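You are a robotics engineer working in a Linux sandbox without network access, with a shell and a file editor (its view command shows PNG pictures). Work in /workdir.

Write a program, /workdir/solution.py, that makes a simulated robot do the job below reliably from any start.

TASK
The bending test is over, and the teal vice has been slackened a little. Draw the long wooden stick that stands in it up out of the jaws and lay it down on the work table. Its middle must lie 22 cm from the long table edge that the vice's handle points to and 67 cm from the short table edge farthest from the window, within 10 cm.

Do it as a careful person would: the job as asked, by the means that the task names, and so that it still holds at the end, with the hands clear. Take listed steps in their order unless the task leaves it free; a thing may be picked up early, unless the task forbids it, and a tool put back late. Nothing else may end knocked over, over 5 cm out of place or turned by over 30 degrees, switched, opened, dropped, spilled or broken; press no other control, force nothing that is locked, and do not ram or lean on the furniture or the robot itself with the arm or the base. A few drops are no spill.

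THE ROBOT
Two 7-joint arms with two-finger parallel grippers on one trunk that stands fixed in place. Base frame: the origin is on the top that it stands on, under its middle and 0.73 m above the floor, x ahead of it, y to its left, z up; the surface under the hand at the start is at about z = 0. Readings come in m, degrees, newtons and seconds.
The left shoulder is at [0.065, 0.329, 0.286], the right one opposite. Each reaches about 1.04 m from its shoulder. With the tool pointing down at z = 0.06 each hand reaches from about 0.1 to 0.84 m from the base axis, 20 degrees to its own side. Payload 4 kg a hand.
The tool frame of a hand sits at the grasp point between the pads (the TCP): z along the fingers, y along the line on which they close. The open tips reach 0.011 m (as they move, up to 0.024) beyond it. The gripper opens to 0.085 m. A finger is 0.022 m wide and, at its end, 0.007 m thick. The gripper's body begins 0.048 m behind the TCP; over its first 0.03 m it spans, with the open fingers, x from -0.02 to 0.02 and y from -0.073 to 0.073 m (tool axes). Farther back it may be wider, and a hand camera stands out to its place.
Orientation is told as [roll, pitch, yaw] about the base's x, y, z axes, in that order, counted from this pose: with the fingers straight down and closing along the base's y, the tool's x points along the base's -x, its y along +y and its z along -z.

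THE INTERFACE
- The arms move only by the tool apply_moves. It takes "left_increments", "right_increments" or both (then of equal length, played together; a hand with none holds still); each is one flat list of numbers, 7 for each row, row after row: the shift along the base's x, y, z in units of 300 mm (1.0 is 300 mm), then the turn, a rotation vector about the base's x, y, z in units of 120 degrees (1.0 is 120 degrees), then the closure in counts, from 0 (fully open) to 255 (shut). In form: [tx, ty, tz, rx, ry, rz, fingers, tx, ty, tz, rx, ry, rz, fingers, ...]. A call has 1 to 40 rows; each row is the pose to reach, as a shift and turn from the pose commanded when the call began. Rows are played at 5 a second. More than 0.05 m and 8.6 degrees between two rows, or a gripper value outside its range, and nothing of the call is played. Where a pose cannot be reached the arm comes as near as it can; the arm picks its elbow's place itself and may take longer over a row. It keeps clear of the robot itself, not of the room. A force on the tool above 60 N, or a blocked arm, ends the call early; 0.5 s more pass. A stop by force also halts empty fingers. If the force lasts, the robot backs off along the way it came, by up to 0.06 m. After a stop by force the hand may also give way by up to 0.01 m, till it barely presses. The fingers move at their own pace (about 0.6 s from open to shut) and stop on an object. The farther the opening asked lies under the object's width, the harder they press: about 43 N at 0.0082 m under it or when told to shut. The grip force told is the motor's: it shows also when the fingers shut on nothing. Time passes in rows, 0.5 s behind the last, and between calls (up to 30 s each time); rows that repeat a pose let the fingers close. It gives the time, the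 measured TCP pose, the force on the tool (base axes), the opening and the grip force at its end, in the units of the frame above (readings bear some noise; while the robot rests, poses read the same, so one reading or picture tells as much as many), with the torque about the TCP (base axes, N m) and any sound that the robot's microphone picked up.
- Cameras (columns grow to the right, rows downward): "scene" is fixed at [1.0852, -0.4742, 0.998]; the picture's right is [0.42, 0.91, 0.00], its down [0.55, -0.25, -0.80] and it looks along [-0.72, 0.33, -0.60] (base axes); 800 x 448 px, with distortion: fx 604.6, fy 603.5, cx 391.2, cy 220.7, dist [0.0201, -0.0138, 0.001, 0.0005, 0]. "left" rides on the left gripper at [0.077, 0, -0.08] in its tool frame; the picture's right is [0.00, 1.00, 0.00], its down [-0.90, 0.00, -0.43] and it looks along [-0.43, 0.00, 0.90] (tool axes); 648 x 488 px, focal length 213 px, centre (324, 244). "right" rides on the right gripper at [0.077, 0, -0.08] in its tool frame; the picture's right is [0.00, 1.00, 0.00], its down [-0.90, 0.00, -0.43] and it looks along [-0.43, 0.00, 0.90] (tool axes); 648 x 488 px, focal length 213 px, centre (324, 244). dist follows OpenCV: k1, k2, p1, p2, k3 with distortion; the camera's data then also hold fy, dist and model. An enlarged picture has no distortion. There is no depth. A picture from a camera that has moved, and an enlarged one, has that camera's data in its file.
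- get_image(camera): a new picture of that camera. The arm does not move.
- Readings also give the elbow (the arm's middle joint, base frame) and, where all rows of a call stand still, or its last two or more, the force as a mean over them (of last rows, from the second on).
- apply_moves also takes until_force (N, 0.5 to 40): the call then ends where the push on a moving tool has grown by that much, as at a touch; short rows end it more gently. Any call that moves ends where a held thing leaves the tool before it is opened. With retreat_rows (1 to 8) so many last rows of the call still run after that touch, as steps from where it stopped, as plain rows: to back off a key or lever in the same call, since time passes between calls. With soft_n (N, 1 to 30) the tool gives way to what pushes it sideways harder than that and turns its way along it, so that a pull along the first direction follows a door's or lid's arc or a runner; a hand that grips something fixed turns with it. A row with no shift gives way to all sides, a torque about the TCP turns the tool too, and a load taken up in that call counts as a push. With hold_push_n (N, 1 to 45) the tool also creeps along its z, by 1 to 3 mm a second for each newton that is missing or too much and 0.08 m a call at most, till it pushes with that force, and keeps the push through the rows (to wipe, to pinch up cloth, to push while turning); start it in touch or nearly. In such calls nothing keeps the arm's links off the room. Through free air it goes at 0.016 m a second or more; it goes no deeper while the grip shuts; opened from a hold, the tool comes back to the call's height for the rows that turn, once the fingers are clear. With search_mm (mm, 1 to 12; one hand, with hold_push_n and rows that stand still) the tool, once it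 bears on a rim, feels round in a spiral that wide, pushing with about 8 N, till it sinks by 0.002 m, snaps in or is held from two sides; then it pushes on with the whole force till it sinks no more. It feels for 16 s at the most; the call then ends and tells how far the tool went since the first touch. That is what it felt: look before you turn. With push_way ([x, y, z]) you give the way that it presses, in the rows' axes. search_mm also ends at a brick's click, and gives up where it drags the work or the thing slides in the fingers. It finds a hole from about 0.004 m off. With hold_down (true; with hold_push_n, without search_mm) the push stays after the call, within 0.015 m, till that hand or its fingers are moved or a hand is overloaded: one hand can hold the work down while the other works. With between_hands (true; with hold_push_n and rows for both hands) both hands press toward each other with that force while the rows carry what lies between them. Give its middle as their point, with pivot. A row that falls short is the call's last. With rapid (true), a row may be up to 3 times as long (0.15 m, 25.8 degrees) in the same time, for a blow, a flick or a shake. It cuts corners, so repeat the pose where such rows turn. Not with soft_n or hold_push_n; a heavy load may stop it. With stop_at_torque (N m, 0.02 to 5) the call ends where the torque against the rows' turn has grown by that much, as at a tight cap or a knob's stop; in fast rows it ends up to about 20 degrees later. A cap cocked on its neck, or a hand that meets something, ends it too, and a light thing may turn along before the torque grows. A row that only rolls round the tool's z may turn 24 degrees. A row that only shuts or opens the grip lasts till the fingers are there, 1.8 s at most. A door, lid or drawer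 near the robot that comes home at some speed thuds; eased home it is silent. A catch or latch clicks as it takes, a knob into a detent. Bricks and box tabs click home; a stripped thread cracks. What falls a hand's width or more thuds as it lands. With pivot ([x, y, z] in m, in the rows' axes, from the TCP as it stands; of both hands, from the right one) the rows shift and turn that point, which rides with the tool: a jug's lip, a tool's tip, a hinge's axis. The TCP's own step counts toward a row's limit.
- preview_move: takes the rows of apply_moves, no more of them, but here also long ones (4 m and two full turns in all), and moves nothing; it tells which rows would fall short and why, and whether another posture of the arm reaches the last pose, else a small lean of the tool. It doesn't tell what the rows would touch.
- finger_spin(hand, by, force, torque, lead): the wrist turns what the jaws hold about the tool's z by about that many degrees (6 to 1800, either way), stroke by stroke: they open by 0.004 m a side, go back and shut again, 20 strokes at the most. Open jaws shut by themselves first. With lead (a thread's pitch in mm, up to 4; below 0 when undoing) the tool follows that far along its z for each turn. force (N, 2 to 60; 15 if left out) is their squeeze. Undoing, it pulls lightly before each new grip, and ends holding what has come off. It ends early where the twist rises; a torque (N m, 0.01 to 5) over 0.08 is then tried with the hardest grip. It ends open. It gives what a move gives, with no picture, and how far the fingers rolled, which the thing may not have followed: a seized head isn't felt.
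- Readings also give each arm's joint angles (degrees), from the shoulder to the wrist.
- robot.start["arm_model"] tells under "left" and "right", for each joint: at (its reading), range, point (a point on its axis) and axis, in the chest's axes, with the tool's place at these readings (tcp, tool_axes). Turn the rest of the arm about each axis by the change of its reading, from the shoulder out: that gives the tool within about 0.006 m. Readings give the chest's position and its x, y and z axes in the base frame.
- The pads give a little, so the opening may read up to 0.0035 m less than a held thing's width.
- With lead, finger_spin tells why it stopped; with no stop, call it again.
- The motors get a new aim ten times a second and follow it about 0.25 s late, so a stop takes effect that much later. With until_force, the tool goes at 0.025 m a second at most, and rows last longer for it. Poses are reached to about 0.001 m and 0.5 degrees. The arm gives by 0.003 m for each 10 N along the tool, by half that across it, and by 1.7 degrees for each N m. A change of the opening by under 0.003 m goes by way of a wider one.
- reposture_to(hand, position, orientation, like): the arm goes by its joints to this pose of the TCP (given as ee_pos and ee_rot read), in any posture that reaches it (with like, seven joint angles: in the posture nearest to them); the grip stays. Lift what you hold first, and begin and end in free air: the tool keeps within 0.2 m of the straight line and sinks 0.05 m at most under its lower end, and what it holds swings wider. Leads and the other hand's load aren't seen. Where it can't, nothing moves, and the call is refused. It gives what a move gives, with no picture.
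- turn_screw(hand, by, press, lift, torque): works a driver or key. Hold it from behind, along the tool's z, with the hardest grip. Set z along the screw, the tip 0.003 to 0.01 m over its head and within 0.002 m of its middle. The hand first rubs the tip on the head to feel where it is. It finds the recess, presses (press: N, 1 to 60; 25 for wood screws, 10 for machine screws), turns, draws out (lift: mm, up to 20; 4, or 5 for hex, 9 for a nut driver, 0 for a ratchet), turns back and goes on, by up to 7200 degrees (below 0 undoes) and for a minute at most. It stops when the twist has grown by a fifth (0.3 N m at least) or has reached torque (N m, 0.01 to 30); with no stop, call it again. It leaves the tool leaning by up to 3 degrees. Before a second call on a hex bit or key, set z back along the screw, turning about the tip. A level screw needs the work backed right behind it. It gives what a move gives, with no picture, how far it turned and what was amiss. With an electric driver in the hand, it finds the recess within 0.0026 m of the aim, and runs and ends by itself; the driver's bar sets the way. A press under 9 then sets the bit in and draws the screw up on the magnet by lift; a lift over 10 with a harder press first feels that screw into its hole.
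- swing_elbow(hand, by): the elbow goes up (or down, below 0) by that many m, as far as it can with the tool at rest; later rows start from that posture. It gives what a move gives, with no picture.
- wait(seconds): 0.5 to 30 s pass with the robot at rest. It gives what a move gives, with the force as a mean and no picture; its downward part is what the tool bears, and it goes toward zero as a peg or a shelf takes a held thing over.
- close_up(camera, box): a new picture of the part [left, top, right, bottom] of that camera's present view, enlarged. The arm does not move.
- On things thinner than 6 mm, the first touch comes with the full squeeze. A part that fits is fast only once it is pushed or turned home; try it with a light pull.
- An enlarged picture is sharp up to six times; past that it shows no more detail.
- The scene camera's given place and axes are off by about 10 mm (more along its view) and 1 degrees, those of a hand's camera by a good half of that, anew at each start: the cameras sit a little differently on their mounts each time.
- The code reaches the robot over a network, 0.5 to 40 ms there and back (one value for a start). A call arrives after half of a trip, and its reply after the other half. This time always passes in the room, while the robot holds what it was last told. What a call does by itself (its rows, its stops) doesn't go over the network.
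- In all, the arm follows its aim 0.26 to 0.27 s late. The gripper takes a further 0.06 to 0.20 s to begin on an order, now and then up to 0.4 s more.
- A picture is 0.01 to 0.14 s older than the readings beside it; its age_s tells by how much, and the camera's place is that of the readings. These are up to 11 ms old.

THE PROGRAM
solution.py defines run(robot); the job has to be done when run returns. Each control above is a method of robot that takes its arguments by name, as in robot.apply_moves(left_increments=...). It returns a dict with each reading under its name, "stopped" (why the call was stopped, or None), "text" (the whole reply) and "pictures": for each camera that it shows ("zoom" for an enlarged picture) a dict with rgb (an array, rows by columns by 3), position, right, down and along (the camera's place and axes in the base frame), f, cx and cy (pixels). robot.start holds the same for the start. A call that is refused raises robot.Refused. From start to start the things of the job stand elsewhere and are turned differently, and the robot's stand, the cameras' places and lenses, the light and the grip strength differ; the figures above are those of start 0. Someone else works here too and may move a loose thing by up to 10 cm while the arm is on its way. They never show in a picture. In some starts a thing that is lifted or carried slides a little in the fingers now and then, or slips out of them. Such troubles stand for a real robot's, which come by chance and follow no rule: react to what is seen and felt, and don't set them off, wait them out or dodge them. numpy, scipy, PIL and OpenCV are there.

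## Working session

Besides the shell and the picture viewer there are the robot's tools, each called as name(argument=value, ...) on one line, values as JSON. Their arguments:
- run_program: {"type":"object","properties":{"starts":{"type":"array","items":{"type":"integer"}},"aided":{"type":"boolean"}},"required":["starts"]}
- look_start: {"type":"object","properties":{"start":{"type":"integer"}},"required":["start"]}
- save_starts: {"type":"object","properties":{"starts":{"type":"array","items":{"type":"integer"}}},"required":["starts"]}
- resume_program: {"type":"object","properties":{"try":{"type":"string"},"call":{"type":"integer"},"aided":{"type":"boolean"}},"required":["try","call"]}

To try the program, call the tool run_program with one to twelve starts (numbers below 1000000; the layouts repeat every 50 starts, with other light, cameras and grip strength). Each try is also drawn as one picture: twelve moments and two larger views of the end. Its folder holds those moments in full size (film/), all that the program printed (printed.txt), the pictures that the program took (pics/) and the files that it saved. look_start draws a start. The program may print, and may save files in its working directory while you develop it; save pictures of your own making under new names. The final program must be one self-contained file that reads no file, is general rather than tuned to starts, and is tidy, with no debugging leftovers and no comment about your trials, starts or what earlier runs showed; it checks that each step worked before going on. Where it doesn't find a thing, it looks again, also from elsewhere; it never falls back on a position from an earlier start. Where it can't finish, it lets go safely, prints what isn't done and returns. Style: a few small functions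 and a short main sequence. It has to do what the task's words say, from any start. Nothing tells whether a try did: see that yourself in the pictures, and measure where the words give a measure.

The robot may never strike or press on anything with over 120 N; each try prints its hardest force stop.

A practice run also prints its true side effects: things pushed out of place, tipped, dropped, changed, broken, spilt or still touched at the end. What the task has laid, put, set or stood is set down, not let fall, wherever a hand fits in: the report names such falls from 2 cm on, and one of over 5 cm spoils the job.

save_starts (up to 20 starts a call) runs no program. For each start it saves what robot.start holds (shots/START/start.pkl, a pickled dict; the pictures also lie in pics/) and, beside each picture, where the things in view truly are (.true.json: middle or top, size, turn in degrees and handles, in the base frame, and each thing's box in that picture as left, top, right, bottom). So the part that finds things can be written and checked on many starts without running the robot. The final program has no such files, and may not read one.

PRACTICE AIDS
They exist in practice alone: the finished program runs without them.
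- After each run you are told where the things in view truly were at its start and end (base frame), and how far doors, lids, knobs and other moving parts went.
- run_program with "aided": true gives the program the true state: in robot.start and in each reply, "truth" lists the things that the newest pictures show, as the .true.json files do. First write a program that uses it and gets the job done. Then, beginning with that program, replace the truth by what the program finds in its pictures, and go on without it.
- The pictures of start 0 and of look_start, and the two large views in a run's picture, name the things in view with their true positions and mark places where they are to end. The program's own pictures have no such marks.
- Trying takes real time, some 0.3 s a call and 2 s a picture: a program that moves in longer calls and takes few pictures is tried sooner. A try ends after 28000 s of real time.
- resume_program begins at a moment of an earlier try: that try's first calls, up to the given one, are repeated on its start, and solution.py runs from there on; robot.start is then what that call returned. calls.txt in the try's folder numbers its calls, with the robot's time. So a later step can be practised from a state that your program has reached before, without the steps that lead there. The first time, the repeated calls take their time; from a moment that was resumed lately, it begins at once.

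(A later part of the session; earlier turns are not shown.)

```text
truly, at the start (base frame, m): long wooden stick middle [0.335, 0.272, 0.308], turned 0.0 degrees; work table top [0.285, -0.14, 0.0], turned 0.0 degrees; long wooden stick middle [0.335, 0.272, 0.475], turned to -0.0 degrees (shut 0.0, open 100.0); long wooden stick middle [0.335, 0.272, 0.419], turned to -0.0 degrees (shut 0.0, open 100.0); long wooden stick middle [0.335, 0.272, 0.531], turned to -0.0 degrees (shut 0.0, open 100.0); long wooden stick middle [0.335, 0.272, 0.363], turned to -0.0 degrees (shut 0.0, open 100.0); long wooden stick middle [0.335, 0.272, 0.587], turned to 0.0 degrees (shut 0.0, open 100.0); long wooden stick middle [0.335, 0.272, 0.252], turned to 0.0 degrees (shut 0.0, open 100.0); long wooden stick middle [0.334, 0.272, 0.196], turned to 0.0 degrees (shut 0.0, open 100.0); long wooden stick middle [0.334, 0.272, 0.14], turned to 0.0 degrees (shut 0.0, open 100.0); long wooden stick middle [0.334, 0.272, 0.084], turned to 0.0 degrees (shut 0.0, open 100.0); pine block middle [0.4, 0.02, 0.019], turned 0.0 degrees; vice handle middle [0.251, 0.294, 0.05], turned to 780.0 degrees (shut 0.0, open 4368.0); vice jaw middle [0.31, 0.294, 0.047], slid to 0.0065 (shut 0.0, open 0.036); long wooden stick middle [0.334, 0.272, 0.028], turned to 0.0 degrees (shut 0.0, open 100.0); spare wooden stick middle [0.591, 0.049, 0.003], turned to -0.0 degrees (shut 0.0, open 100.0)
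truly, at the end (base frame, m): long wooden stick middle [0.148, -0.04, 0.003], turned 0.0 degrees; work table top [0.285, -0.14, 0.0], turned 0.0 degrees; long wooden stick middle [0.149, -0.096, 0.003], turned to -0.0 degrees (shut 0.0, open 100.0); pencil middle [0.23, -0.14, 0.004], turned 84.0 degrees; long wooden stick middle [0.149, -0.152, 0.003], turned to -0.0 degrees (shut 0.0, open 100.0); stick offcut middle [0.26, -0.01, 0.003], turned 20.0 degrees; long wooden stick middle [0.148, 0.016, 0.003], turned to 0.0 degrees (shut 0.0, open 100.0); long wooden stick middle [0.149, -0.208, 0.003], turned to -0.0 degrees (shut 0.0, open 100.0); stick offcut middle [0.32, -0.045, 0.003], turned -15.0 degrees; stick offcut middle [0.29, 0.035, 0.003], turned 5.0 degrees; long wooden stick middle [0.148, 0.072, 0.003], turned to 0.0 degrees (shut 0.0, open 100.0); tape measure middle [0.4, -0.15, 0.033], turned 30.0 degrees; long wooden stick middle [0.149, -0.263, 0.003], turned to -0.0 degrees (shut 0.0, open 100.0); short wooden stick middle [0.09, 0.452, 0.003], turned to -0.0 degrees (shut 0.0, open 100.0); short wooden stick middle [0.057, 0.502, 0.003], turned -57.0 degrees; pine block middle [0.4, 0.02, 0.019], turned 0.0 degrees
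truly, parts that move: long wooden stick turns from 0 (shut) to 100 (open) degrees: -0 at the start, -0 to -0 on the way, 0 at the end; long wooden stick turns from 0 (shut) to 100 (open) degrees: -0 at the start, -0 to -0 on the way, 0 at the end; long wooden stick turns from 0 (shut) to 100 (open) degrees: -0 at the start, -0 to -0 on the way, 0 at the end; long wooden stick turns from 0 (shut) to 100 (open) degrees: -0 at the start, -0 to -0 on the way, 0 at the end; long wooden stick turns from 0 (shut) to 100 (open) degrees: 0 at the start, 0 to 0 on the way, 0 at the end; long wooden stick turns from 0 (shut) to 100 (open) degrees: 0 at the start, 0 to 0 on the way, -0 at the end; long wooden stick turns from 0 (shut) to 100 (open) degrees: 0 at the start, 0 to 0 on the way, -0 at the end; long wooden stick turns from 0 (shut) to 100 (open) degrees: 0 at the start, 0 to 0.1 on the way, -0 at the end
Done: the stick lies on the table, its middle 1 cm from the goal.

start 57: the program ran to its end; ended at 96 s after 48 calls; force stops 0; side effects: none; picture: runs/013_start57/film.png
truly, at the start (base frame, m): long wooden stick middle [0.335, 0.272, 0.308], turned 0.0 degrees; work table top [0.285, -0.14, 0.0], turned 0.0 degrees; long wooden stick middle [0.335, 0.272, 0.475], turned to -0.0 degrees (shut 0.0, open 100.0); long wooden stick middle [0.335, 0.272, 0.531], turned to -0.0 degrees (shut 0.0, open 100.0); long wooden stick middle [0.335, 0.272, 0.419], turned to -0.0 degrees (shut 0.0, open 100.0); long wooden stick middle [0.335, 0.272, 0.587], turned to 0.0 degrees (shut 0.0, open 100.0); long wooden stick middle [0.335, 0.272, 0.363], turned to -0.0 degrees (shut 0.0, open 100.0); long wooden stick middle [0.335, 0.272, 0.252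], turned to 0.0 degrees (shut 0.0, open 100.0); long wooden stick middle [0.334, 0.272, 0.196], turned to 0.0 degrees (shut 0.0, open 100.0); long wooden stick middle [0.334, 0.272, 0.14], turned to 0.0 degrees (shut 0.0, open 100.0); pine block middle [0.4, 0.02, 0.019], turned 0.0 degrees; long wooden stick middle [0.334, 0.272, 0.084], turned to 0.0 degrees (shut 0.0, open 100.0); tape measure middle [0.4, -0.15, 0.033], turned 30.0 degrees; spare wooden stick middle [0.589, -0.006, 0.003], turned to -0.0 degrees (shut 0.0, open 100.0); spare wooden stick middle [0.588, -0.062, 0.003], turned to -0.0 degrees (shut 0.0, open 100.0); spare wooden stick middle [0.591, 0.049, 0.003], turned to -0.0 degrees (shut 0.0, open 100.0)
truly, at the end (base frame, m): long wooden stick middle [0.14, -0.04, 0.005], turned 0.0 degrees; work table top [0.285, -0.14, 0.0], turned 0.0 degrees; long wooden stick middle [0.14, -0.096, 0.005], turned to 0.0 degrees (shut 0.0, open 100.0); pencil middle [0.23, -0.14, 0.004], turned 84.0 degrees; long wooden stick middle [0.139, -0.152, 0.005], turned to 0.0 degrees (shut 0.0, open 100.0); stick offcut middle [0.26, -0.01, 0.003], turned 20.0 degrees; long wooden stick middle [0.141, 0.016, 0.005], turned to -0.0 degrees (shut 0.0, open 100.0); long wooden stick middle [0.139, -0.208, 0.005], turned to 0.0 degrees (shut 0.0, open 100.0); stick offcut middle [0.32, -0.045, 0.003], turned -15.0 degrees; stick offcut middle [0.29, 0.035, 0.003], turned 5.0 degrees; long wooden stick middle [0.141, 0.072, 0.005], turned to -0.0 degrees (shut 0.0, open 100.0); tape measure middle [0.4, -0.15, 0.033], turned 30.0 degrees; long wooden stick middle [0.139, -0.264, 0.005], turned to 0.0 degrees (shut 0.0, open 100.0); short wooden stick middle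 [0.125, 0.416, 0.003], turned to 0.0 degrees (shut 0.0, open 100.0); pine block middle [0.4, 0.02, 0.019], turned 0.0 degrees; long wooden stick middle [0.142, 0.128, 0.005], turned to 0.0 degrees (shut 0.0, open 100.0)
truly, parts that move: long wooden stick turns from 0 (shut) to 100 (open) degrees: -0 at the start, -0 to -0 on the way, -0 at the end; long wooden stick turns from 0 (shut) to 100 (open) degrees: -0 at the start, -0 to -0 on the way, -0 at the end; long wooden stick turns from 0 (shut) to 100 (open) degrees: -0 at the start, -0 to -0 on the way, -0 at the end; long wooden stick turns from 0 (shut) to 100 (open) degrees: 0 at the start, 0 to 0 on the way, 0 at the end; long wooden stick turns from 0 (shut) to 100 (open) degrees: -0 at the start, -0 to -0 on the way, -0 at the end; long wooden stick turns from 0 (shut) to 100 (open) degrees: 0 at the start, 0 to 0 on the way, 0 at the end; long wooden stick turns from 0 (shut) to 100 (open) degrees: 0 at the start, 0 to 0 on the way, 0 at the end; long wooden stick turns from 0 (shut) to 100 (open) degrees: 0 at the start, 0 to 0 on the way, -0 at the end
Done: the stick lies on the table, its middle 1 cm from the goal.

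start 60: the program ran to its end; ended at 101 s after 52 calls; force stops 0; side effects: none; picture: runs/013_start60/film.png
truly, at the start (base frame, m): long wooden stick middle [0.335, 0.322, 0.308], turned 0.0 degrees; work table top [0.285, -0.09, 0.0], turned 0.0 degrees; long wooden stick middle [0.335, 0.322, 0.475], turned to -0.0 degrees (shut 0.0, open 100.0); long wooden stick middle [0.335, 0.322, 0.531], turned to -0.0 degrees (shut 0.0, open 100.0); long wooden stick middle [0.335, 0.322, 0.419], turned to -0.0 degrees (shut 0.0, open 100.0); long wooden stick middle [0.335, 0.322, 0.587], turned to 0.0 degrees (shut 0.0, open 100.0); long wooden stick middle [0.335, 0.322, 0.363], turned to -0.0 degrees (shut 0.0, open 100.0); long wooden stick middle [0.335, 0.322, 0.252], turned to 0.0 degrees (shut 0.0, open 100.0); long wooden stick middle [0.334, 0.322, 0.196], turned to 0.0 degrees (shut 0.0, open 100.0); long wooden stick middle [0.334, 0.322, 0.14], turned to 0.0 degrees (shut 0.0, open 100.0); long wooden stick middle [0.334, 0.322, 0.084], turned to 0.0 degrees (shut 0.0, open 100.0); pine block middle [0.4, 0.07, 0.019], turned 0.0 degrees; tape measure middle [0.4, -0.1, 0.033], turned 30.0 degrees; vice jaw middle [0.31, 0.344, 0.047], slid to 0.0065 (shut 0.0, open 0.036); vice handle middle [0.251, 0.344, 0.05], turned to 780.0 degrees (shut 0.0, open 4368.0); stick offcut middle [0.32, 0.005, 0.003], turned -15.0 degrees
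truly, at the end (base frame, m): long wooden stick middle [0.147, -0.004, 0.005], turned -3.0 degrees; work table top [0.285, -0.09, 0.0], turned 0.0 degrees; long wooden stick middle [0.145, -0.06, 0.005], turned to -0.0 degrees (shut 0.0, open 100.0); pencil middle [0.23, -0.09, 0.004], turned 84.0 degrees; long wooden stick middle [0.142, -0.116, 0.005], turned to -0.0 degrees (shut 0.0, open 100.0); long wooden stick middle [0.14, -0.172, 0.005], turned to -0.0 degrees (shut 0.0, open 100.0); long wooden stick middle [0.149, 0.052, 0.005], turned to 0.0 degrees (shut 0.0, open 100.0); stick offcut middle [0.26, 0.04, 0.003], turned 20.0 degrees; long wooden stick middle [0.137, -0.228, 0.005], turned to -0.0 degrees (shut 0.0, open 100.0); stick offcut middle [0.32, 0.005, 0.003], turned -15.0 degrees; tape measure middle [0.4, -0.1, 0.033], turned 30.0 degrees; long wooden stick middle [0.152, 0.108, 0.005], turned to 0.0 degrees (shut 0.0, open 100.0); short wooden stick middle [0.156, 0.552, 0.003], turned -57.0 degrees; short wooden stick middle [0.123, 0.602, 0.003], turned to 0.0 degrees (shut 0.0, open 100.0); stick offcut middle [0.29, 0.085, 0.003], turned 5.0 degrees; short wooden stick middle [0.189, 0.502, 0.003], turned to -0.0 degrees (shut 0.0, open 100.0)
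truly, parts that move: long wooden stick turns from 0 (shut) to 100 (open) degrees: -0 at the start, -0 to -0 on the way, -0 at the end; long wooden stick turns from 0 (shut) to 100 (open) degrees: -0 at the start, -0 to -0 on the way, -0 at the end; long wooden stick turns from 0 (shut) to 100 (open) degrees: -0 at the start, -0 to -0 on the way, -0 at the end; long wooden stick turns from 0 (shut) to 100 (open) degrees: 0 at the start, 0 to 0 on the way, 0 at the end; long wooden stick turns from 0 (shut) to 100 (open) degrees: -0 at the start, -0 to -0 on the way, -0 at the end; long wooden stick turns from 0 (shut) to 100 (open) degrees: 0 at the start, -0.1 to 0 on the way, 0 at the end; long wooden stick turns from 0 (shut) to 100 (open) degrees: 0 at the start, 0 to 0 on the way, -0 at the end; long wooden stick turns from 0 (shut) to 100 (open) degrees: 0 at the start, 0 to 0 on the way, -0 at the end
Done: the stick lies on the table, its middle 1 cm from the goal.

start 61: the program ran to its end; ended at 89 s after 45 calls; force stops 0; side effects: none; picture: runs/013_start61/film.png
truly, at the start (base frame, m): long wooden stick middle [0.335, 0.272, 0.308], turned 0.0 degrees; work table top [0.285, -0.14, 0.0], turned 0.0 degrees; long wooden stick middle [0.335, 0.272, 0.475], turned to -0.0 degrees (shut 0.0, open 100.0); long wooden stick middle [0.335, 0.272, 0.419], turned to -0.0 degrees (shut 0.0, open 100.0); long wooden stick middle [0.335, 0.272, 0.531], turned to -0.0 degrees (shut 0.0, open 100.0); long wooden stick middle [0.335, 0.272, 0.363], turned to -0.0 degrees (shut 0.0, open 100.0); long wooden stick middle [0.335, 0.272, 0.587], turned to 0.0 degrees (shut 0.0, open 100.0); long wooden stick middle [0.335, 0.272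, 0.252], turned to 0.0 degrees (shut 0.0, open 100.0); long wooden stick middle [0.334, 0.272, 0.196], turned to 0.0 degrees (shut 0.0, open 100.0); long wooden stick middle [0.334, 0.272, 0.14], turned to 0.0 degrees (shut 0.0, open 100.0); long wooden stick middle [0.334, 0.272, 0.084], turned to 0.0 degrees (shut 0.0, open 100.0); pine block middle [0.4, 0.02, 0.019], turned 0.0 degrees; vice handle middle [0.251, 0.294, 0.05], turned to 780.0 degrees (shut 0.0, open 4368.0); vice jaw middle [0.31, 0.294, 0.047], slid to 0.0065 (shut 0.0, open 0.036); tape measure middle [0.4, -0.15, 0.033], turned 30.0 degrees; spare wooden stick middle [0.591, 0.049, 0.003], turned to -0.0 degrees (shut 0.0, open 100.0)
truly, at the end (base frame, m): long wooden stick middle [0.14, -0.049, 0.005], turned 0.0 degrees; work table top [0.285, -0.14, 0.0], turned 0.0 degrees; long wooden stick middle [0.14, -0.105, 0.005], turned to 0.0 degrees (shut 0.0, open 100.0); pencil middle [0.23, -0.14, 0.004], turned 84.0 degrees; long wooden stick middle [0.14, -0.161, 0.005], turned to 0.0 degrees (shut 0.0, open 100.0); long wooden stick middle [0.14, 0.007, 0.005], turned to -0.0 degrees (shut 0.0, open 100.0); stick offcut middle [0.26, -0.01, 0.003], turned 20.0 degrees; stick offcut middle [0.32, -0.045, 0.003], turned -15.0 degrees; long wooden stick middle [0.14, -0.217, 0.005], turned to 0.0 degrees (shut 0.0, open 100.0); long wooden stick middle [0.14, 0.063, 0.005], turned to -0.0 degrees (shut 0.0, open 100.0); stick offcut middle [0.29, 0.035, 0.003], turned 5.0 degrees; tape measure middle [0.4, -0.15, 0.033], turned 30.0 degrees; long wooden stick middle [0.14, -0.273, 0.005], turned to 0.0 degrees (shut 0.0, open 100.0); long wooden stick middle [0.14, 0.119, 0.005], turned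 to -0.0 degrees (shut 0.0, open 100.0); pine block middle [0.4, 0.02, 0.019], turned 0.0 degrees; short wooden stick middle [0.223, 0.521, 0.003], turned to -0.0 degrees (shut 0.0, open 100.0)
truly, parts that move: long wooden stick turns from 0 (shut) to 100 (open) degrees: -0 at the start, -0 to -0 on the way, -0 at the end; long wooden stick turns from 0 (shut) to 100 (open) degrees: -0 at the start, -0 to -0 on the way, -0 at the end; long wooden stick turns from 0 (shut) to 100 (open) degrees: -0 at the start, -0 to -0 on the way, -0 at the end; long wooden stick turns from 0 (shut) to 100 (open) degrees: -0 at the start, -0 to -0 on the way, -0 at the end; long wooden stick turns from 0 (shut) to 100 (open) degrees: 0 at the start, 0 to 0 on the way, 0 at the end; long wooden stick turns from 0 (shut) to 100 (open) degrees: 0 at the start, 0 to 0 on the way, 0 at the end; long wooden stick turns from 0 (shut) to 100 (open) degrees: 0 at the start, 0 to 0 on the way, 0 at the end; long wooden stick turns from 0 (shut) to 100 (open) degrees: 0 at the start, 0 to 0.2 on the way, -0 at the end
Done: the stick lies on the table, its middle 1 cm from the goal.

start 62: the program ran to its end; ended at 97 s after 47 calls; force stops 0; side effects: none; picture: runs/013_start62/film.png
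truly, at the start (base frame, m): long wooden stick middle [0.335, 0.272, 0.308], turned 0.0 degrees; work table top [0.285, -0.14, 0.0], turned 0.0 degrees; long wooden stick middle [0.335, 0.272, 0.475], turned to -0.0 degrees (shut 0.0, open 100.0); long wooden stick middle [0.335, 0.272, 0.531], turned to -0.0 degrees (shut 0.0, open 100.0); long wooden stick middle [0.335, 0.272, 0.419], turned to -0.0 degrees (shut 0.0, open 100.0); long wooden stick middle [0.335, 0.272, 0.587], turned to 0.0 degrees (shut 0.0, open 100.0); long wooden stick middle [0.335, 0.272, 0.363], turned to -0.0 degrees (shut 0.0, open 100.0); long wooden stick middle [0.335, 0.272, 0.252], turned to 0.0 degrees (shut 0.0, open 100.0); long wooden stick middle [0.334, 0.272, 0.196], turned to 0.0 degrees (shut 0.0, open 100.0); long wooden stick middle [0.334, 0.272, 0.14], turned to 0.0 degrees (shut 0.0, open 100.0); long wooden stick middle [0.334, 0.272, 0.084], turned to 0.0 degrees (shut 0.0, open 100.0); vice handle middle [0.251, 0.294, 0.05], turned to 780.0 degrees (shut 0.0, open 4368.0); vice jaw middle [0.31, 0.294, 0.047], slid to 0.0065 (shut 0.0, open 0.036); pine block middle [0.4, 0.02, 0.019], turned 0.0 degrees
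truly, at the end (base frame, m): long wooden stick middle [0.144, -0.041, 0.005], turned 1.0 degrees; work table top [0.285, -0.14, 0.0], turned 0.0 degrees; long wooden stick middle [0.145, -0.096, 0.005], turned to 0.0 degrees (shut 0.0, open 100.0); pencil middle [0.23, -0.14, 0.004], turned 84.0 degrees; long wooden stick middle [0.145, -0.152, 0.005], turned to -0.0 degrees (shut 0.0, open 100.0); stick offcut middle [0.26, -0.01, 0.003], turned 20.0 degrees; long wooden stick middle [0.143, 0.015, 0.005], turned to -0.0 degrees (shut 0.0, open 100.0); long wooden stick middle [0.146, -0.208, 0.005], turned to -0.0 degrees (shut 0.0, open 100.0); stick offcut middle [0.32, -0.045, 0.003], turned -15.0 degrees; stick offcut middle [0.29, 0.035, 0.003], turned 5.0 degrees; long wooden stick middle [0.143, 0.071, 0.005], turned to -0.0 degrees (shut 0.0, open 100.0); tape measure middle [0.4, -0.15, 0.033], turned 30.0 degrees; long wooden stick middle [0.146, -0.264, 0.005], turned to -0.0 degrees (shut 0.0, open 100.0); pine block middle [0.4, 0.02, 0.019], turned 0.0 degrees; long wooden stick middle [0.142, 0.127, 0.005], turned to -0.0 degrees (shut 0.0, open 100.0); vice handle middle [0.251, 0.294, 0.05], turned to 780.0 degrees (shut 0.0, open 4368.0)
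truly, parts that move: long wooden stick turns from 0 (shut) to 100 (open) degrees: -0 at the start, -0 to -0 on the way, -0 at the end; long wooden stick turns from 0 (shut) to 100 (open) degrees: -0 at the start, -0 to -0 on the way, -0 at the end; long wooden stick turns from 0 (shut) to 100 (open) degrees: -0 at the start, -0 to -0 on the way, -0 at the end; long wooden stick turns from 0 (shut) to 100 (open) degrees: 0 at the start, 0 to 0 on the way, 0 at the end; long wooden stick turns from 0 (shut) to 100 (open) degrees: -0 at the start, -0 to -0 on the way, -0 at the end; long wooden stick turns from 0 (shut) to 100 (open) degrees: 0 at the start, 0 to 0 on the way, 0 at the end; long wooden stick turns from 0 (shut) to 100 (open) degrees: 0 at the start, 0 to 0 on the way, 0 at the end; long wooden stick turns from 0 (shut) to 100 (open) degrees: 0 at the start, 0 to 0.3 on the way, 0.1 at the end
Done: the stick lies on the table, its middle 1 cm from the goal.

start 64: the program ran to its end; ended at 95 s after 47 calls; force stops 0; side effects: none; picture: runs/013_start64/film.png
truly, at the start (base frame, m): long wooden stick middle [0.335, 0.272, 0.308], turned 0.0 degrees; work table top [0.285, -0.14, 0.0], turned 0.0 degrees; long wooden stick middle [0.335, 0.272, 0.419], turned to -0.0 degrees (shut 0.0, open 100.0); long wooden stick middle [0.335, 0.272, 0.475], turned to -0.0 degrees (shut 0.0, open 100.0); long wooden stick middle [0.335, 0.272, 0.363], turned to -0.0 degrees (shut 0.0, open 100.0); long wooden stick middle [0.335, 0.272, 0.531], turned to -0.0 degrees (shut 0.0, open 100.0); long wooden stick middle [0.335, 0.272, 0.587], turned to 0.0 degrees (shut 0.0, open 100.0); long wooden stick middle [0.335, 0.272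, 0.252], turned to 0.0 degrees (shut 0.0, open 100.0); long wooden stick middle [0.334, 0.272, 0.196], turned to 0.0 degrees (shut 0.0, open 100.0); long wooden stick middle [0.334, 0.272, 0.14], turned to 0.0 degrees (shut 0.0, open 100.0); long wooden stick middle [0.334, 0.272, 0.084], turned to 0.0 degrees (shut 0.0, open 100.0); pine block middle [0.4, 0.02, 0.019], turned 0.0 degrees; vice jaw middle [0.31, 0.294, 0.047], slid to 0.0065 (shut 0.0, open 0.036); vice handle middle [0.251, 0.294, 0.05], turned to 780.0 degrees (shut 0.0, open 4368.0); tape measure middle [0.4, -0.15, 0.033], turned 30.0 degrees; short wooden stick middle [0.32, 0.401, 0.003], turned to -0.0 degrees (shut 0.0, open 100.0)
truly, at the end (base frame, m): long wooden stick middle [0.14, -0.056, 0.005], turned 0.0 degrees; work table top [0.285, -0.14, 0.0], turned 0.0 degrees; long wooden stick middle [0.139, -0.112, 0.005], turned to 0.0 degrees (shut 0.0, open 100.0); pencil middle [0.23, -0.14, 0.004], turned 84.0 degrees; long wooden stick middle [0.14, -0.001, 0.005], turned to 0.0 degrees (shut 0.0, open 100.0); long wooden stick middle [0.139, -0.168, 0.005], turned to 0.0 degrees (shut 0.0, open 100.0); stick offcut middle [0.26, -0.01, 0.003], turned 20.0 degrees; stick offcut middle [0.32, -0.045, 0.003], turned -15.0 degrees; short wooden stick middle [0.19, 0.603, 0.003], turned to 0.0 degrees (shut 0.0, open 100.0); long wooden stick middle [0.14, 0.055, 0.005], turned to 0.0 degrees (shut 0.0, open 100.0); long wooden stick middle [0.139, -0.224, 0.005], turned to 0.0 degrees (shut 0.0, open 100.0); stick offcut middle [0.29, 0.035, 0.003], turned 5.0 degrees; short wooden stick middle [0.222, 0.552, 0.003], turned to 0.0 degrees (shut 0.0, open 100.0); tape measure middle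 [0.4, -0.15, 0.033], turned 30.0 degrees; long wooden stick middle [0.141, 0.111, 0.005], turned to -0.0 degrees (shut 0.0, open 100.0); long wooden stick middle [0.138, -0.28, 0.005], turned to 0.0 degrees (shut 0.0, open 100.0)
truly, parts that move: long wooden stick turns from 0 (shut) to 100 (open) degrees: -0 at the start, -0 to -0 on the way, 0 at the end; long wooden stick turns from 0 (shut) to 100 (open) degrees: -0 at the start, -0 to -0 on the way, 0 at the end; long wooden stick turns from 0 (shut) to 100 (open) degrees: -0 at the start, -0 to -0 on the way, 0 at the end; long wooden stick turns from 0 (shut) to 100 (open) degrees: -0 at the start, -0 to -0 on the way, 0 at the end; long wooden stick turns from 0 (shut) to 100 (open) degrees: 0 at the start, 0 to 0 on the way, 0 at the end; long wooden stick turns from 0 (shut) to 100 (open) degrees: 0 at the start, 0 to 0 on the way, 0 at the end; long wooden stick turns from 0 (shut) to 100 (open) degrees: 0 at the start, 0 to 0 on the way, 0 at the end; long wooden stick turns from 0 (shut) to 100 (open) degrees: 0 at the start, 0 to 0 on the way, -0 at the end
Done: the stick lies on the table, its middle 1 cm from the goal.

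start 67: the program ran to its end; ended at 95 s after 47 calls; force stops 0; side effects: none; picture: runs/013_start67/film.png
truly, at the start (base frame, m): long wooden stick middle [0.335, 0.322, 0.308], turned 0.0 degrees; work table top [0.285, -0.09, 0.0], turned 0.0 degrees; long wooden stick middle [0.335, 0.322, 0.419], turned to -0.0 degrees (shut 0.0, open 100.0); long wooden stick middle [0.335, 0.322, 0.475], turned to -0.0 degrees (shut 0.0, open 100.0); long wooden stick middle [0.335, 0.322, 0.363], turned to -0.0 degrees (shut 0.0, open 100.0); long wooden stick middle [0.335, 0.322, 0.531], turned to -0.0 degrees (shut 0.0, open 100.0); long wooden stick middle [0.335, 0.322, 0.587], turned to 0.0 degrees (shut 0.0, open 100.0); long wooden stick middle [0.335, 0.322, 0.252], turned to 0.0 degrees (shut 0.0, open 100.0); long wooden stick middle [0.334, 0.322, 0.196], turned to 0.0 degrees (shut 0.0, open 100.0); long wooden stick middle [0.334, 0.322, 0.14], turned to 0.0 degrees (shut 0.0, open 100.0); long wooden stick middle [0.334, 0.322, 0.084], turned to 0.0 degrees (shut 0.0, open 100.0); vice jaw middle [0.31, 0.344, 0.047], slid to 0.0065 (shut 0.0, open 0.036); vice handle middle [0.251, 0.344, 0.05], turned to 780.0 degrees (shut 0.0, open 4368.0); pine block middle [0.4, 0.07, 0.019], turned 0.0 degrees; long wooden stick middle [0.334, 0.322, 0.028], turned to 0.0 degrees (shut 0.0, open 100.0); tape measure middle [0.4, -0.1, 0.033], turned 30.0 degrees
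truly, at the end (base frame, m): long wooden stick middle [0.147, 0.007, 0.005], turned 0.0 degrees; work table top [0.285, -0.09, 0.0], turned 0.0 degrees; long wooden stick middle [0.147, -0.105, 0.005], turned to -0.0 degrees (shut 0.0, open 100.0); pencil middle [0.23, -0.09, 0.004], turned 84.0 degrees; long wooden stick middle [0.147, -0.049, 0.005], turned to -0.0 degrees (shut 0.0, open 100.0); long wooden stick middle [0.147, -0.161, 0.005], turned to -0.0 degrees (shut 0.0, open 100.0); long wooden stick middle [0.147, -0.217, 0.005], turned to -0.0 degrees (shut 0.0, open 100.0); stick offcut middle [0.26, 0.04, 0.003], turned 20.0 degrees; long wooden stick middle [0.147, 0.063, 0.005], turned to 0.0 degrees (shut 0.0, open 100.0); tape measure middle [0.4, -0.1, 0.033], turned 30.0 degrees; stick offcut middle [0.32, 0.005, 0.003], turned -15.0 degrees; stick offcut middle [0.29, 0.085, 0.003], turned 5.0 degrees; long wooden stick middle [0.147, -0.273, 0.005], turned to -0.0 degrees (shut 0.0, open 100.0); long wooden stick middle [0.147, 0.119, 0.005], turned to 0.0 degrees (shut 0.0, open 100.0)
truly, parts that move: long wooden stick turns from 0 (shut) to 100 (open) degrees: -0 at the start, -0 to -0 on the way, -0 at the end; long wooden stick turns from 0 (shut) to 100 (open) degrees: -0 at the start, -0 to -0 on the way, 0 at the end; long wooden stick turns from 0 (shut) to 100 (open) degrees: -0 at the start, -0 to -0 on the way, -0 at the end; long wooden stick turns from 0 (shut) to 100 (open) degrees: -0 at the start, -0 to -0 on the way, 0 at the end; long wooden stick turns from 0 (shut) to 100 (open) degrees: 0 at the start, 0 to 0 on the way, 0 at the end; long wooden stick turns from 0 (shut) to 100 (open) degrees: 0 at the start, 0 to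 0.1 on the way, 0 at the end; long wooden stick turns from 0 (shut) to 100 (open) degrees: 0 at the start, 0 to 0 on the way, 0 at the end; long wooden stick turns from 0 (shut) to 100 (open) degrees: 0 at the start, 0 to 0.1 on the way, -0 at the end
Done: the stick lies on the table, its middle 1 cm from the goal.

start 69: the program ran to its end; ended at 91 s after 45 calls; force stops 0; side effects: none; picture: runs/013_start69/film.png
truly, at the start (base frame, m): long wooden stick middle [0.335, 0.272, 0.308], turned 0.0 degrees; work table top [0.285, -0.14, 0.0], turned 0.0 degrees; long wooden stick middle [0.335, 0.272, 0.475], turned to -0.0 degrees (shut 0.0, open 100.0); long wooden stick middle [0.335, 0.272, 0.419], turned to -0.0 degrees (shut 0.0, open 100.0); long wooden stick middle [0.335, 0.272, 0.531], turned to -0.0 degrees (shut 0.0, open 100.0); long wooden stick middle [0.335, 0.272, 0.363], turned to -0.0 degrees (shut 0.0, open 100.0); long wooden stick middle [0.335, 0.272, 0.587], turned to 0.0 degrees (shut 0.0, open 100.0); long wooden stick middle [0.335, 0.272, 0.252], turned to 0.0 degrees (shut 0.0, open 100.0); long wooden stick middle [0.334, 0.272, 0.196], turned to 0.0 degrees (shut 0.0, open 100.0); long wooden stick middle [0.334, 0.272, 0.14], turned to 0.0 degrees (shut 0.0, open 100.0); long wooden stick middle [0.334, 0.272, 0.084], turned to 0.0 degrees (shut 0.0, open 100.0); pine block middle [0.4, 0.02, 0.019], turned 0.0 degrees; tape measure middle [0.4, -0.15, 0.033], turned 30.0 degrees; vice jaw middle [0.31, 0.294, 0.047], slid to 0.0065 (shut 0.0, open 0.036); vice handle middle [0.251, 0.294, 0.05], turned to 780.0 degrees (shut 0.0, open 4368.0)
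truly, at the end (base frame, m): long wooden stick middle [0.138, -0.043, 0.005], turned 0.0 degrees; work table top [0.285, -0.14, 0.0], turned 0.0 degrees; long wooden stick middle [0.138, -0.099, 0.005], turned to 0.0 degrees (shut 0.0, open 100.0); pencil middle [0.23, -0.14, 0.004], turned 84.0 degrees; long wooden stick middle [0.138, -0.155, 0.005], turned to 0.0 degrees (shut 0.0, open 100.0); stick offcut middle [0.26, -0.01, 0.003], turned 20.0 degrees; long wooden stick middle [0.138, 0.013, 0.005], turned to -0.0 degrees (shut 0.0, open 100.0); stick offcut middle [0.32, -0.045, 0.003], turned -15.0 degrees; long wooden stick middle [0.138, -0.211, 0.005], turned to 0.0 degrees (shut 0.0, open 100.0); stick offcut middle [0.29, 0.035, 0.003], turned 5.0 degrees; long wooden stick middle [0.138, 0.069, 0.005], turned to -0.0 degrees (shut 0.0, open 100.0); tape measure middle [0.4, -0.15, 0.033], turned 30.0 degrees; long wooden stick middle [0.138, -0.266, 0.005], turned to 0.0 degrees (shut 0.0, open 100.0); pine block middle [0.4, 0.02, 0.019], turned 0.0 degrees; long wooden stick middle [0.139, 0.125, 0.005], turned to 0.0 degrees (shut 0.0, open 100.0)
truly, parts that move: long wooden stick turns from 0 (shut) to 100 (open) degrees: -0 at the start, -0 to -0 on the way, 0 at the end; long wooden stick turns from 0 (shut) to 100 (open) degrees: -0 at the start, -0 to -0 on the way, 0 at the end; long wooden stick turns from 0 (shut) to 100 (open) degrees: -0 at the start, -0 to -0 on the way, -0 at the end; long wooden stick turns from 0 (shut) to 100 (open) degrees: -0 at the start, -0 to -0 on the way, 0 at the end; long wooden stick turns from 0 (shut) to 100 (open) degrees: 0 at the start, 0 to 0 on the way, 0 at the end; long wooden stick turns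 from 0 (shut) to 100 (open) degrees: 0 at the start, 0 to 0.1 on the way, 0 at the end; long wooden stick turns from 0 (shut) to 100 (open) degrees: 0 at the start, 0 to 0 on the way, 0 at the end; long wooden stick turns from 0 (shut) to 100 (open) degrees: 0 at the start, 0 to 0.1 on the way, 0.1 at the end
Done: the stick lies on the table, its middle 1 cm from the goal.

start 102: the program ran to its end; ended at 87 s after 43 calls; force stops 0; side effects: none; picture: runs/013_start102/film.png
truly, at the start (base frame, m): long wooden stick middle [0.285, 0.272, 0.308], turned 0.0 degrees; work table top [0.235, -0.14, 0.0], turned 0.0 degrees; long wooden stick middle [0.285, 0.272, 0.475], turned to -0.0 degrees (shut 0.0, open 100.0); long wooden stick middle [0.285, 0.272, 0.531], turned to -0.0 degrees (shut 0.0, open 100.0); long wooden stick middle [0.285, 0.272, 0.419], turned to -0.0 degrees (shut 0.0, open 100.0); long wooden stick middle [0.285, 0.272, 0.587], turned to 0.0 degrees (shut 0.0, open 100.0); long wooden stick middle [0.285, 0.272, 0.363], turned to -0.0 degrees (shut 0.0, open 100.0); long wooden stick middle [0.285, 0.272, 0.252], turned to 0.0 degrees (shut 0.0, open 100.0); long wooden stick middle [0.284, 0.272, 0.196], turned to 0.0 degrees (shut 0.0, open 100.0); long wooden stick middle [0.284, 0.272, 0.14], turned to 0.0 degrees (shut 0.0, open 100.0); pine block middle [0.35, 0.02, 0.019], turned 0.0 degrees; spare wooden stick middle [0.541, 0.049, 0.003], turned to -0.0 degrees (shut 0.0, open 100.0); spare wooden stick middle [0.539, -0.006, 0.003], turned to -0.0 degrees (shut 0.0, open 100.0); long wooden stick middle [0.284, 0.272, 0.084], turned to 0.0 degrees (shut 0.0, open 100.0); spare wooden stick middle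 [0.538, -0.062, 0.003], turned to -0.0 degrees (shut 0.0, open 100.0)
truly, at the end (base frame, m): long wooden stick middle [0.137, -0.057, 0.005], turned 0.0 degrees; work table top [0.235, -0.14, 0.0], turned 0.0 degrees; long wooden stick middle [0.138, -0.113, 0.005], turned to 0.0 degrees (shut 0.0, open 100.0); pencil middle [0.18, -0.14, 0.004], turned 84.0 degrees; stick offcut middle [0.21, -0.01, 0.003], turned 20.0 degrees; stick offcut middle [0.27, -0.045, 0.003], turned -15.0 degrees; long wooden stick middle [0.137, -0.002, 0.005], turned to -0.0 degrees (shut 0.0, open 100.0); long wooden stick middle [0.138, -0.169, 0.005], turned to 0.0 degrees (shut 0.0, open 100.0); tape measure middle [0.35, -0.15, 0.033], turned 30.0 degrees; stick offcut middle [0.24, 0.035, 0.003], turned 5.0 degrees; long wooden stick middle [0.137, 0.054, 0.005], turned to -0.0 degrees (shut 0.0, open 100.0); long wooden stick middle [0.138, -0.225, 0.005], turned to 0.0 degrees (shut 0.0, open 100.0); pine block middle [0.35, 0.02, 0.019], turned 0.0 degrees; short wooden stick middle [0.21, 0.552, 0.003], turned to 0.0 degrees (shut 0.0, open 100.0); long wooden stick middle [0.137, 0.11, 0.005], turned to -0.0 degrees (shut 0.0, open 100.0); short wooden stick middle [0.178, 0.603, 0.003], turned to 0.0 degrees (shut 0.0, open 100.0)
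truly, parts that move: long wooden stick turns from 0 (shut) to 100 (open) degrees: -0 at the start, -0 to -0 on the way, -0 at the end; long wooden stick turns from 0 (shut) to 100 (open) degrees: -0 at the start, -0 to -0 on the way, -0 at the end; long wooden stick turns from 0 (shut) to 100 (open) degrees: -0 at the start, -0 to -0 on the way, -0 at the end; long wooden stick turns from 0 (shut) to 100 (open) degrees: 0 at the start, 0 to 0 on the way, 0 at the end; long wooden stick turns from 0 (shut) to 100 (open) degrees: -0 at the start, -0 to -0 on the way, -0 at the end; long wooden stick turns from 0 (shut) to 100 (open) degrees: 0 at the start, 0 to 0 on the way, 0 at the end; long wooden stick turns from 0 (shut) to 100 (open) degrees: 0 at the start, 0 to 0 on the way, 0 at the end; long wooden stick turns from 0 (shut) to 100 (open) degrees: 0 at the start, 0 to 0 on the way, -0 at the end
Done: the stick lies on the table, its middle 4 cm from the goal.
```

```bash
cd /workdir; cut -c1-330 runs/013_start9/log.txt | sed -n 8,48p; echo; cut -c1-260 runs/013_start60/log.txt | sed -n 12,40p
```

```text
   right [0.4149, 0.1904, 0.3574] [-0.7, 0.4, 0.2] [0.0, 0.02, -0.01] 0.0854 [29.4, 36.5, -1.4, 111.8, -115.9, 74.2, 152.0] 29.8 []
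   right [0.2767, 0.1898, 0.3591] [-0.7, -0.6, -0.4] [0.0, -0.02, 0.02] 0.0854 [39.2, 28.8, -5.8, 132.3, -131.8, 75.1, 167.7] 32.8 []
near Stick(middle=array([0.33283715, 0.26531749, 0.3075    ]), axis=array([0., 0., 1.]))
   right [0.3327, 0.2061, 0.3065] [0.2, 0.7, 0.7] [0.01, -0.02, 0.0] 0.0854 [36.7, 40.1, -3.6, 124.0, -127.5, 78.5, 168.7] 36.2 []
   right [0.3331, 0.2557, 0.3079] [1.0, 0.7, 0.6] [-0.02, -0.03, 0.02] 0.0854 [41.4, 41.7, -4.9, 117.6, -132.0, 73.4, 166.8] 38.4 []
   right [0.3334, 0.2557, 0.308] [-0.2, -0.1, 0.6] [0.04, -0.09, -0.01] 0.0064 [41.4, 41.7, -4.8, 117.6, -132.1, 73.5, 167.0] 40.9 []
push 0.4078386511742049 [-0.02 -0.06 -0.01]
   right [0.3334, 0.2557, 0.308] [0.5, 0.1, 0.4] [0.06, -0.05, -0.04] 0.0064 [41.5, 41.7, -4.8, 117.6, -132.1, 73.5, 167.0] 44.5 []
push -0.2052283059118585 [ 0.03 -0.04 -0.03]
   right [0.3335, 0.2557, 0.308] [-0.3, 0.1, 0.2] [0.0, -0.03, -0.02] 0.0064 [41.5, 41.7, -4.8, 117.6, -132.1, 73.5, 167.0] 48.2 []
   right [0.333, 0.2578, 0.3229] [0.0, 1.0, 1.3] [0.1, -0.02, -0.02] 0.0064 [41.8, 39.5, -4.8, 117.2, -132.0, 71.7, 165.3] 50.6 ["stopped in row 10 (right hand): the force on the tool changed by as much as was asked; the commanded pose now lies on the row's line, as far along as the tool got"]
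   right [0.333, 0.2578, 0.3196] [0.7, -0.8, 3.2] [-0.02, 0.01, -0.04] 0.0064 [41.8, 40.3, -4.8, 117.3, -132.3, 72.5, 166.1] 51.8 []
push 0.19475646331381005 [-0.01  0.   -0.05]
   right [0.3321, 0.2571, 0.3197] [1.4, 0.5, 3.4] [0.05, -0.1, -0.04] 0.0064 [41.9, 40.3, -4.8, 117.6, -132.5, 72.8, 166.6] 55.4 []
   right [0.3323, 0.2563, 0.3219] [1.7, 0.1, 2.5] [-0.11, -0.12, -0.04] 0.0064 [41.9, 39.6, -4.6, 117.6, -132.1, 72.0, 165.7] 57.6 ["stopped in row 9 (right hand): the force on the tool changed by as much as was asked; the commanded pose now lies on the row's line, as far along as the tool got"]
   right [0.332, 0.2556, 0.3219] [0.6, -1.4, 6.5] [-0.12, -0.07, -0.02] 0.0064 [41.9, 39.8, -4.6, 117.7, -132.2, 72.5, 166.1] 58.8 []
push 1.5929578485039753 [-0.12 -0.06 -0.04]
   right [0.333, 0.256, 0.3198] [0.4, -0.4, 5.5] [-0.05, 0.05, -0.04] 0.0064 [41.7, 40.2, -4.6, 117.5, -132.0, 72.8, 166.0] 62.4 []
push 0.5938685789896412 [-0.01  0.01 -0.06]
   right [0.3331, 0.256, 0.3198] [0.0, -0.5, 5.9] [-0.05, 0.01, -0.02] 0.0064 [41.7, 40.2, -4.6, 117.5, -132.0, 72.8, 166.0] 66.0 []
push 0.29300734852055244 [-0.01  0.   -0.03]
   right [0.3343, 0.2569, 0.3196] [-1.5, -0.6, 4.4] [-0.06, 0.05, 0.01] 0.0064 [41.7, 40.2, -4.5, 117.2, -131.8, 72.5, 165.6] 69.7 []
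   right [0.3347, 0.2563, 0.4439] [0.3, 1.2, -0.6] [-0.02, -0.01, 0.0] 0.0064 [41.1, 24.5, -5.1, 111.6, -125.1, 59.2, 147.1] 77.6 []
   right [0.3428, 0.2561, 0.4442] [0.5, 0.9, -1.1] [-0.03, 0.02, 0.02] 0.0064 [40.5, 25.0, -4.8, 110.6, -124.1, 59.4, 146.1] 78.7 []
   right [0.262, -0.048, 0.2714] [0.4, -0.6, 0.2] [0.0, 0.0, -0.02] 0.0064 [56.9, 7.9, 3.0, 104.8, -0.3, 67.5, 36.6] 84.0 []
place Stick(middle=array([ 0.1524363 , -0.04933212,  0.        ]), axis=array([-0.00872654,  0.99996192,  0.        ]))
   right [0.1527, -0.0476, 0.1186] [0.3, 1.1, -0.3] [0.01, 0.01, 0.0] 0.0064 [71.0, 16.7, -0.6, 129.3, 0.2, 33.9, 18.6] 88.2 []
   right [0.1536, -0.0516, 0.0501] [-0.6, 0.2, -0.5] [-0.01, 0.01, -0.02] 0.0064 [70.5, 27.7, -0.7, 134.2, 0.9, 18.0, 18.3] 90.0 []
   right [0.1523, -0.05, 0.0243] [-0.3, 0.4, 0.3] [0.02, -0.02, 0.0] 0.0064 [71.0, 32.5, -0.5, 134.9, 1.1, 12.5, 17.8] 92.2 ["stopped in row 8 (right hand): the force on the tool changed by as much as was asked; the commanded pose now lies on the row's line, as far along as the tool got"]
   right [0.1523, -0.05, 0.0243] [-0.2, 0.4, -0.2] [-0.04, 0.01, 0.04] 0.0271 [71.0, 32.6, -0.6, 134.9, 1.2, 12.5, 17.9] 94.3 []
   right [0.1525, -0.0484, 0.1447] [-1.0, 0.2, -1.2] [0.0, 0.0, 0.01] 0.0271 [69.3, 13.1, -2.6, 127.1, 0.9, 39.7, 18.1] 96.3 []
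   right [0.2495, -0.1007, 0.4204] [0.6, 0.9, 0.0] [0.0, 0.02, 0.0] 0.0852 [55.0, -2.3, 4.6, 88.0, 0.1, 94.3, 40.2] 99.2 []
   right [0.4593, -0.0199, 0.4199] [1.0, 0.4, -0.5] [-0.02, 0.01, 0.03] 0.0852 [39.7, 28.4, 4.5, 48.0, -2.4, 103.8, 143.3] 103.7 []
   right [0.31, -0.0411, 0.4198] [-0.3, 0.9, 0.9] [-0.02, -0.01, 0.03] 0.0852 [48.2, 9.4, -0.8, 75.4, -0.1, 95.2, 131.1] 106.9 []
   right [0.1893, -0.0788, 0.4013] [0.8, -0.2, 1.5] [0.0, -0.03, 0.01] 0.0852 [48.0, 0.9, -3.8, 89.7, -9.8, 97.3, 127.6] 109.9 []
found Stick(middle=array([ 0.15723417, -0.05639171,  0.004     ]), axis=array([-0.02617695,  0.99965732,  0.        ]))

   right [0.3364, 0.3076, 0.3065] [-0.9, 0.3, 0.4] [0.0, -0.02, 0.05] 0.0852 [45.9, 44.1, -6.2, 110.5, -137.2, 67.9, 166.0] 38.4 []
   right [0.3362, 0.3076, 0.3066] [-2.2, 0.3, 0.4] [0.0, 0.03, 0.03] 0.0064 [45.9, 44.1, -6.2, 110.5, -137.2, 67.9, 165.9] 40.7 []
push -1.196463693477656 [0.  0.1 0. ]
   right [0.3355, 0.3074, 0.3065] [-0.6, 1.2, -0.4] [0.01, -0.01, 0.0] 0.0064 [45.9, 44.1, -6.2, 110.6, -137.3, 68.0, 166.1] 44.3 []
push -0.5069621899307848 [0.02 0.01 0.  ]
   right [0.3345, 0.3074, 0.3065] [0.8, 0.3, 1.6] [0.0, -0.01, -0.03] 0.0064 [46.0, 44.1, -6.2, 110.7, -137.5, 68.2, 166.4] 47.9 []
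push 0.804332806200524 [ 0.01 -0.04  0.  ]
   right [0.3352, 0.3076, 0.3062] [-0.4, 0.1, 1.8] [0.02, 0.03, -0.01] 0.0064 [45.9, 44.1, -6.2, 110.6, -137.3, 68.0, 166.1] 51.6 []
   right [0.3353, 0.3076, 0.3062] [0.5, 0.1, 0.2] [0.01, 0.04, -0.01] 0.0064 [45.9, 44.1, -6.2, 110.6, -137.3, 68.0, 166.1] 52.7 []
   right [0.3357, 0.3071, 0.3208] [-0.3, 0.3, 0.8] [0.02, 0.05, 0.0] 0.0064 [45.9, 42.5, -6.1, 110.5, -137.0, 67.2, 164.9] 55.2 ["stopped in row 10 (right hand): the force on the tool changed by as much as was asked; the commanded pose now lies on the row's li
   right [0.3353, 0.3073, 0.3137] [-0.1, -0.4, 0.5] [0.01, -0.01, 0.03] 0.0064 [46.0, 43.1, -6.0, 110.5, -137.1, 67.3, 165.2] 56.4 []
push -0.19911973106299688 [-0.02  0.    0.01]
   right [0.3345, 0.3072, 0.3138] [-0.1, 0.2, -0.4] [0.02, -0.06, 0.03] 0.0064 [46.1, 43.1, -6.0, 110.7, -137.3, 67.4, 165.5] 60.0 []
   right [0.3343, 0.3075, 0.4472] [0.8, -0.2, -0.2] [0.03, 0.02, 0.0] 0.0064 [45.5, 27.8, -6.8, 105.0, -129.7, 52.9, 147.8] 68.1 []
   right [0.3426, 0.3068, 0.4467] [-0.3, -0.2, 0.1] [0.01, 0.0, 0.0] 0.0064 [44.7, 28.3, -6.6, 104.1, -128.5, 53.2, 146.7] 69.2 []
   right [0.2574, -0.0057, 0.2697] [0.3, -0.4, 0.0] [0.01, 0.0, 0.01] 0.0064 [81.8, 12.6, 28.6, 100.7, -6.1, 68.4, 38.1] 74.2 []
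place Stick(middle=array([ 0.14795946, -0.00529137,  0.        ]), axis=array([0.04361939, 0.99904822, 0.        ]))
   right [0.1488, -0.0056, 0.1217] [0.6, 0.3, -0.5] [0.03, -0.01, -0.01] 0.0064 [92.2, 20.8, 22.8, 123.0, -13.0, 38.5, 27.1] 78.4 []
   right [0.1483, -0.0072, 0.0497] [0.1, 0.2, -1.1] [-0.02, -0.03, -0.01] 0.0064 [87.0, 30.8, 16.8, 127.3, -21.3, 24.5, 34.6] 80.2 []
   right [0.1472, -0.0043, 0.0243] [-0.1, 0.8, 0.9] [0.0, 0.0, 0.01] 0.0064 [84.5, 34.8, 13.3, 127.6, -23.3, 19.8, 36.0] 82.3 ["stopped in row 8 (right hand): the force on the tool changed by as much as was asked; the commanded pose now lies on the row's line,
   right [0.1472, -0.0043, 0.0243] [0.1, 0.1, -0.6] [-0.01, 0.04, 0.0] 0.0269 [84.5, 34.8, 13.3, 127.6, -23.3, 19.8, 36.0] 84.5 []
   right [0.1477, -0.004, 0.1439] [0.3, 0.6, -0.2] [-0.03, -0.01, -0.02] 0.0269 [93.2, 18.0, 23.3, 121.1, -10.7, 42.7, 24.4] 86.2 []
   right [0.2503, -0.0996, 0.419] [-0.1, 0.0, 0.2] [-0.04, -0.03, -0.01] 0.0849 [81.1, -3.4, 28.9, 88.9, 1.6, 93.9, 37.1] 89.3 []
   right [0.4596, -0.021, 0.4207] [-0.1, -0.2, -0.7] [0.01, 0.01, 0.04] 0.0849 [52.0, 29.5, 31.5, 48.6, -15.2, 105.2, 152.0] 94.0 []
   right [0.3099, -0.0414, 0.4196] [0.0, -1.0, 0.6] [0.0, -0.02, 0.01] 0.0849 [72.5, 9.6, 29.6, 76.2, -4.6, 95.5, 136.3] 97.3 []
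   right [0.1896, -0.0785, 0.4004] [0.0, -0.1, 0.2] [0.01, 0.01, 0.0] 0.0849 [74.8, 0.1, 23.8, 90.8, -10.3, 97.0, 128.5] 100.2 []
found Stick(middle=array([ 0.14795404, -0.01282597,  0.004     ]), axis=array([0.05233596, 0.99862953, 0.        ]))
```

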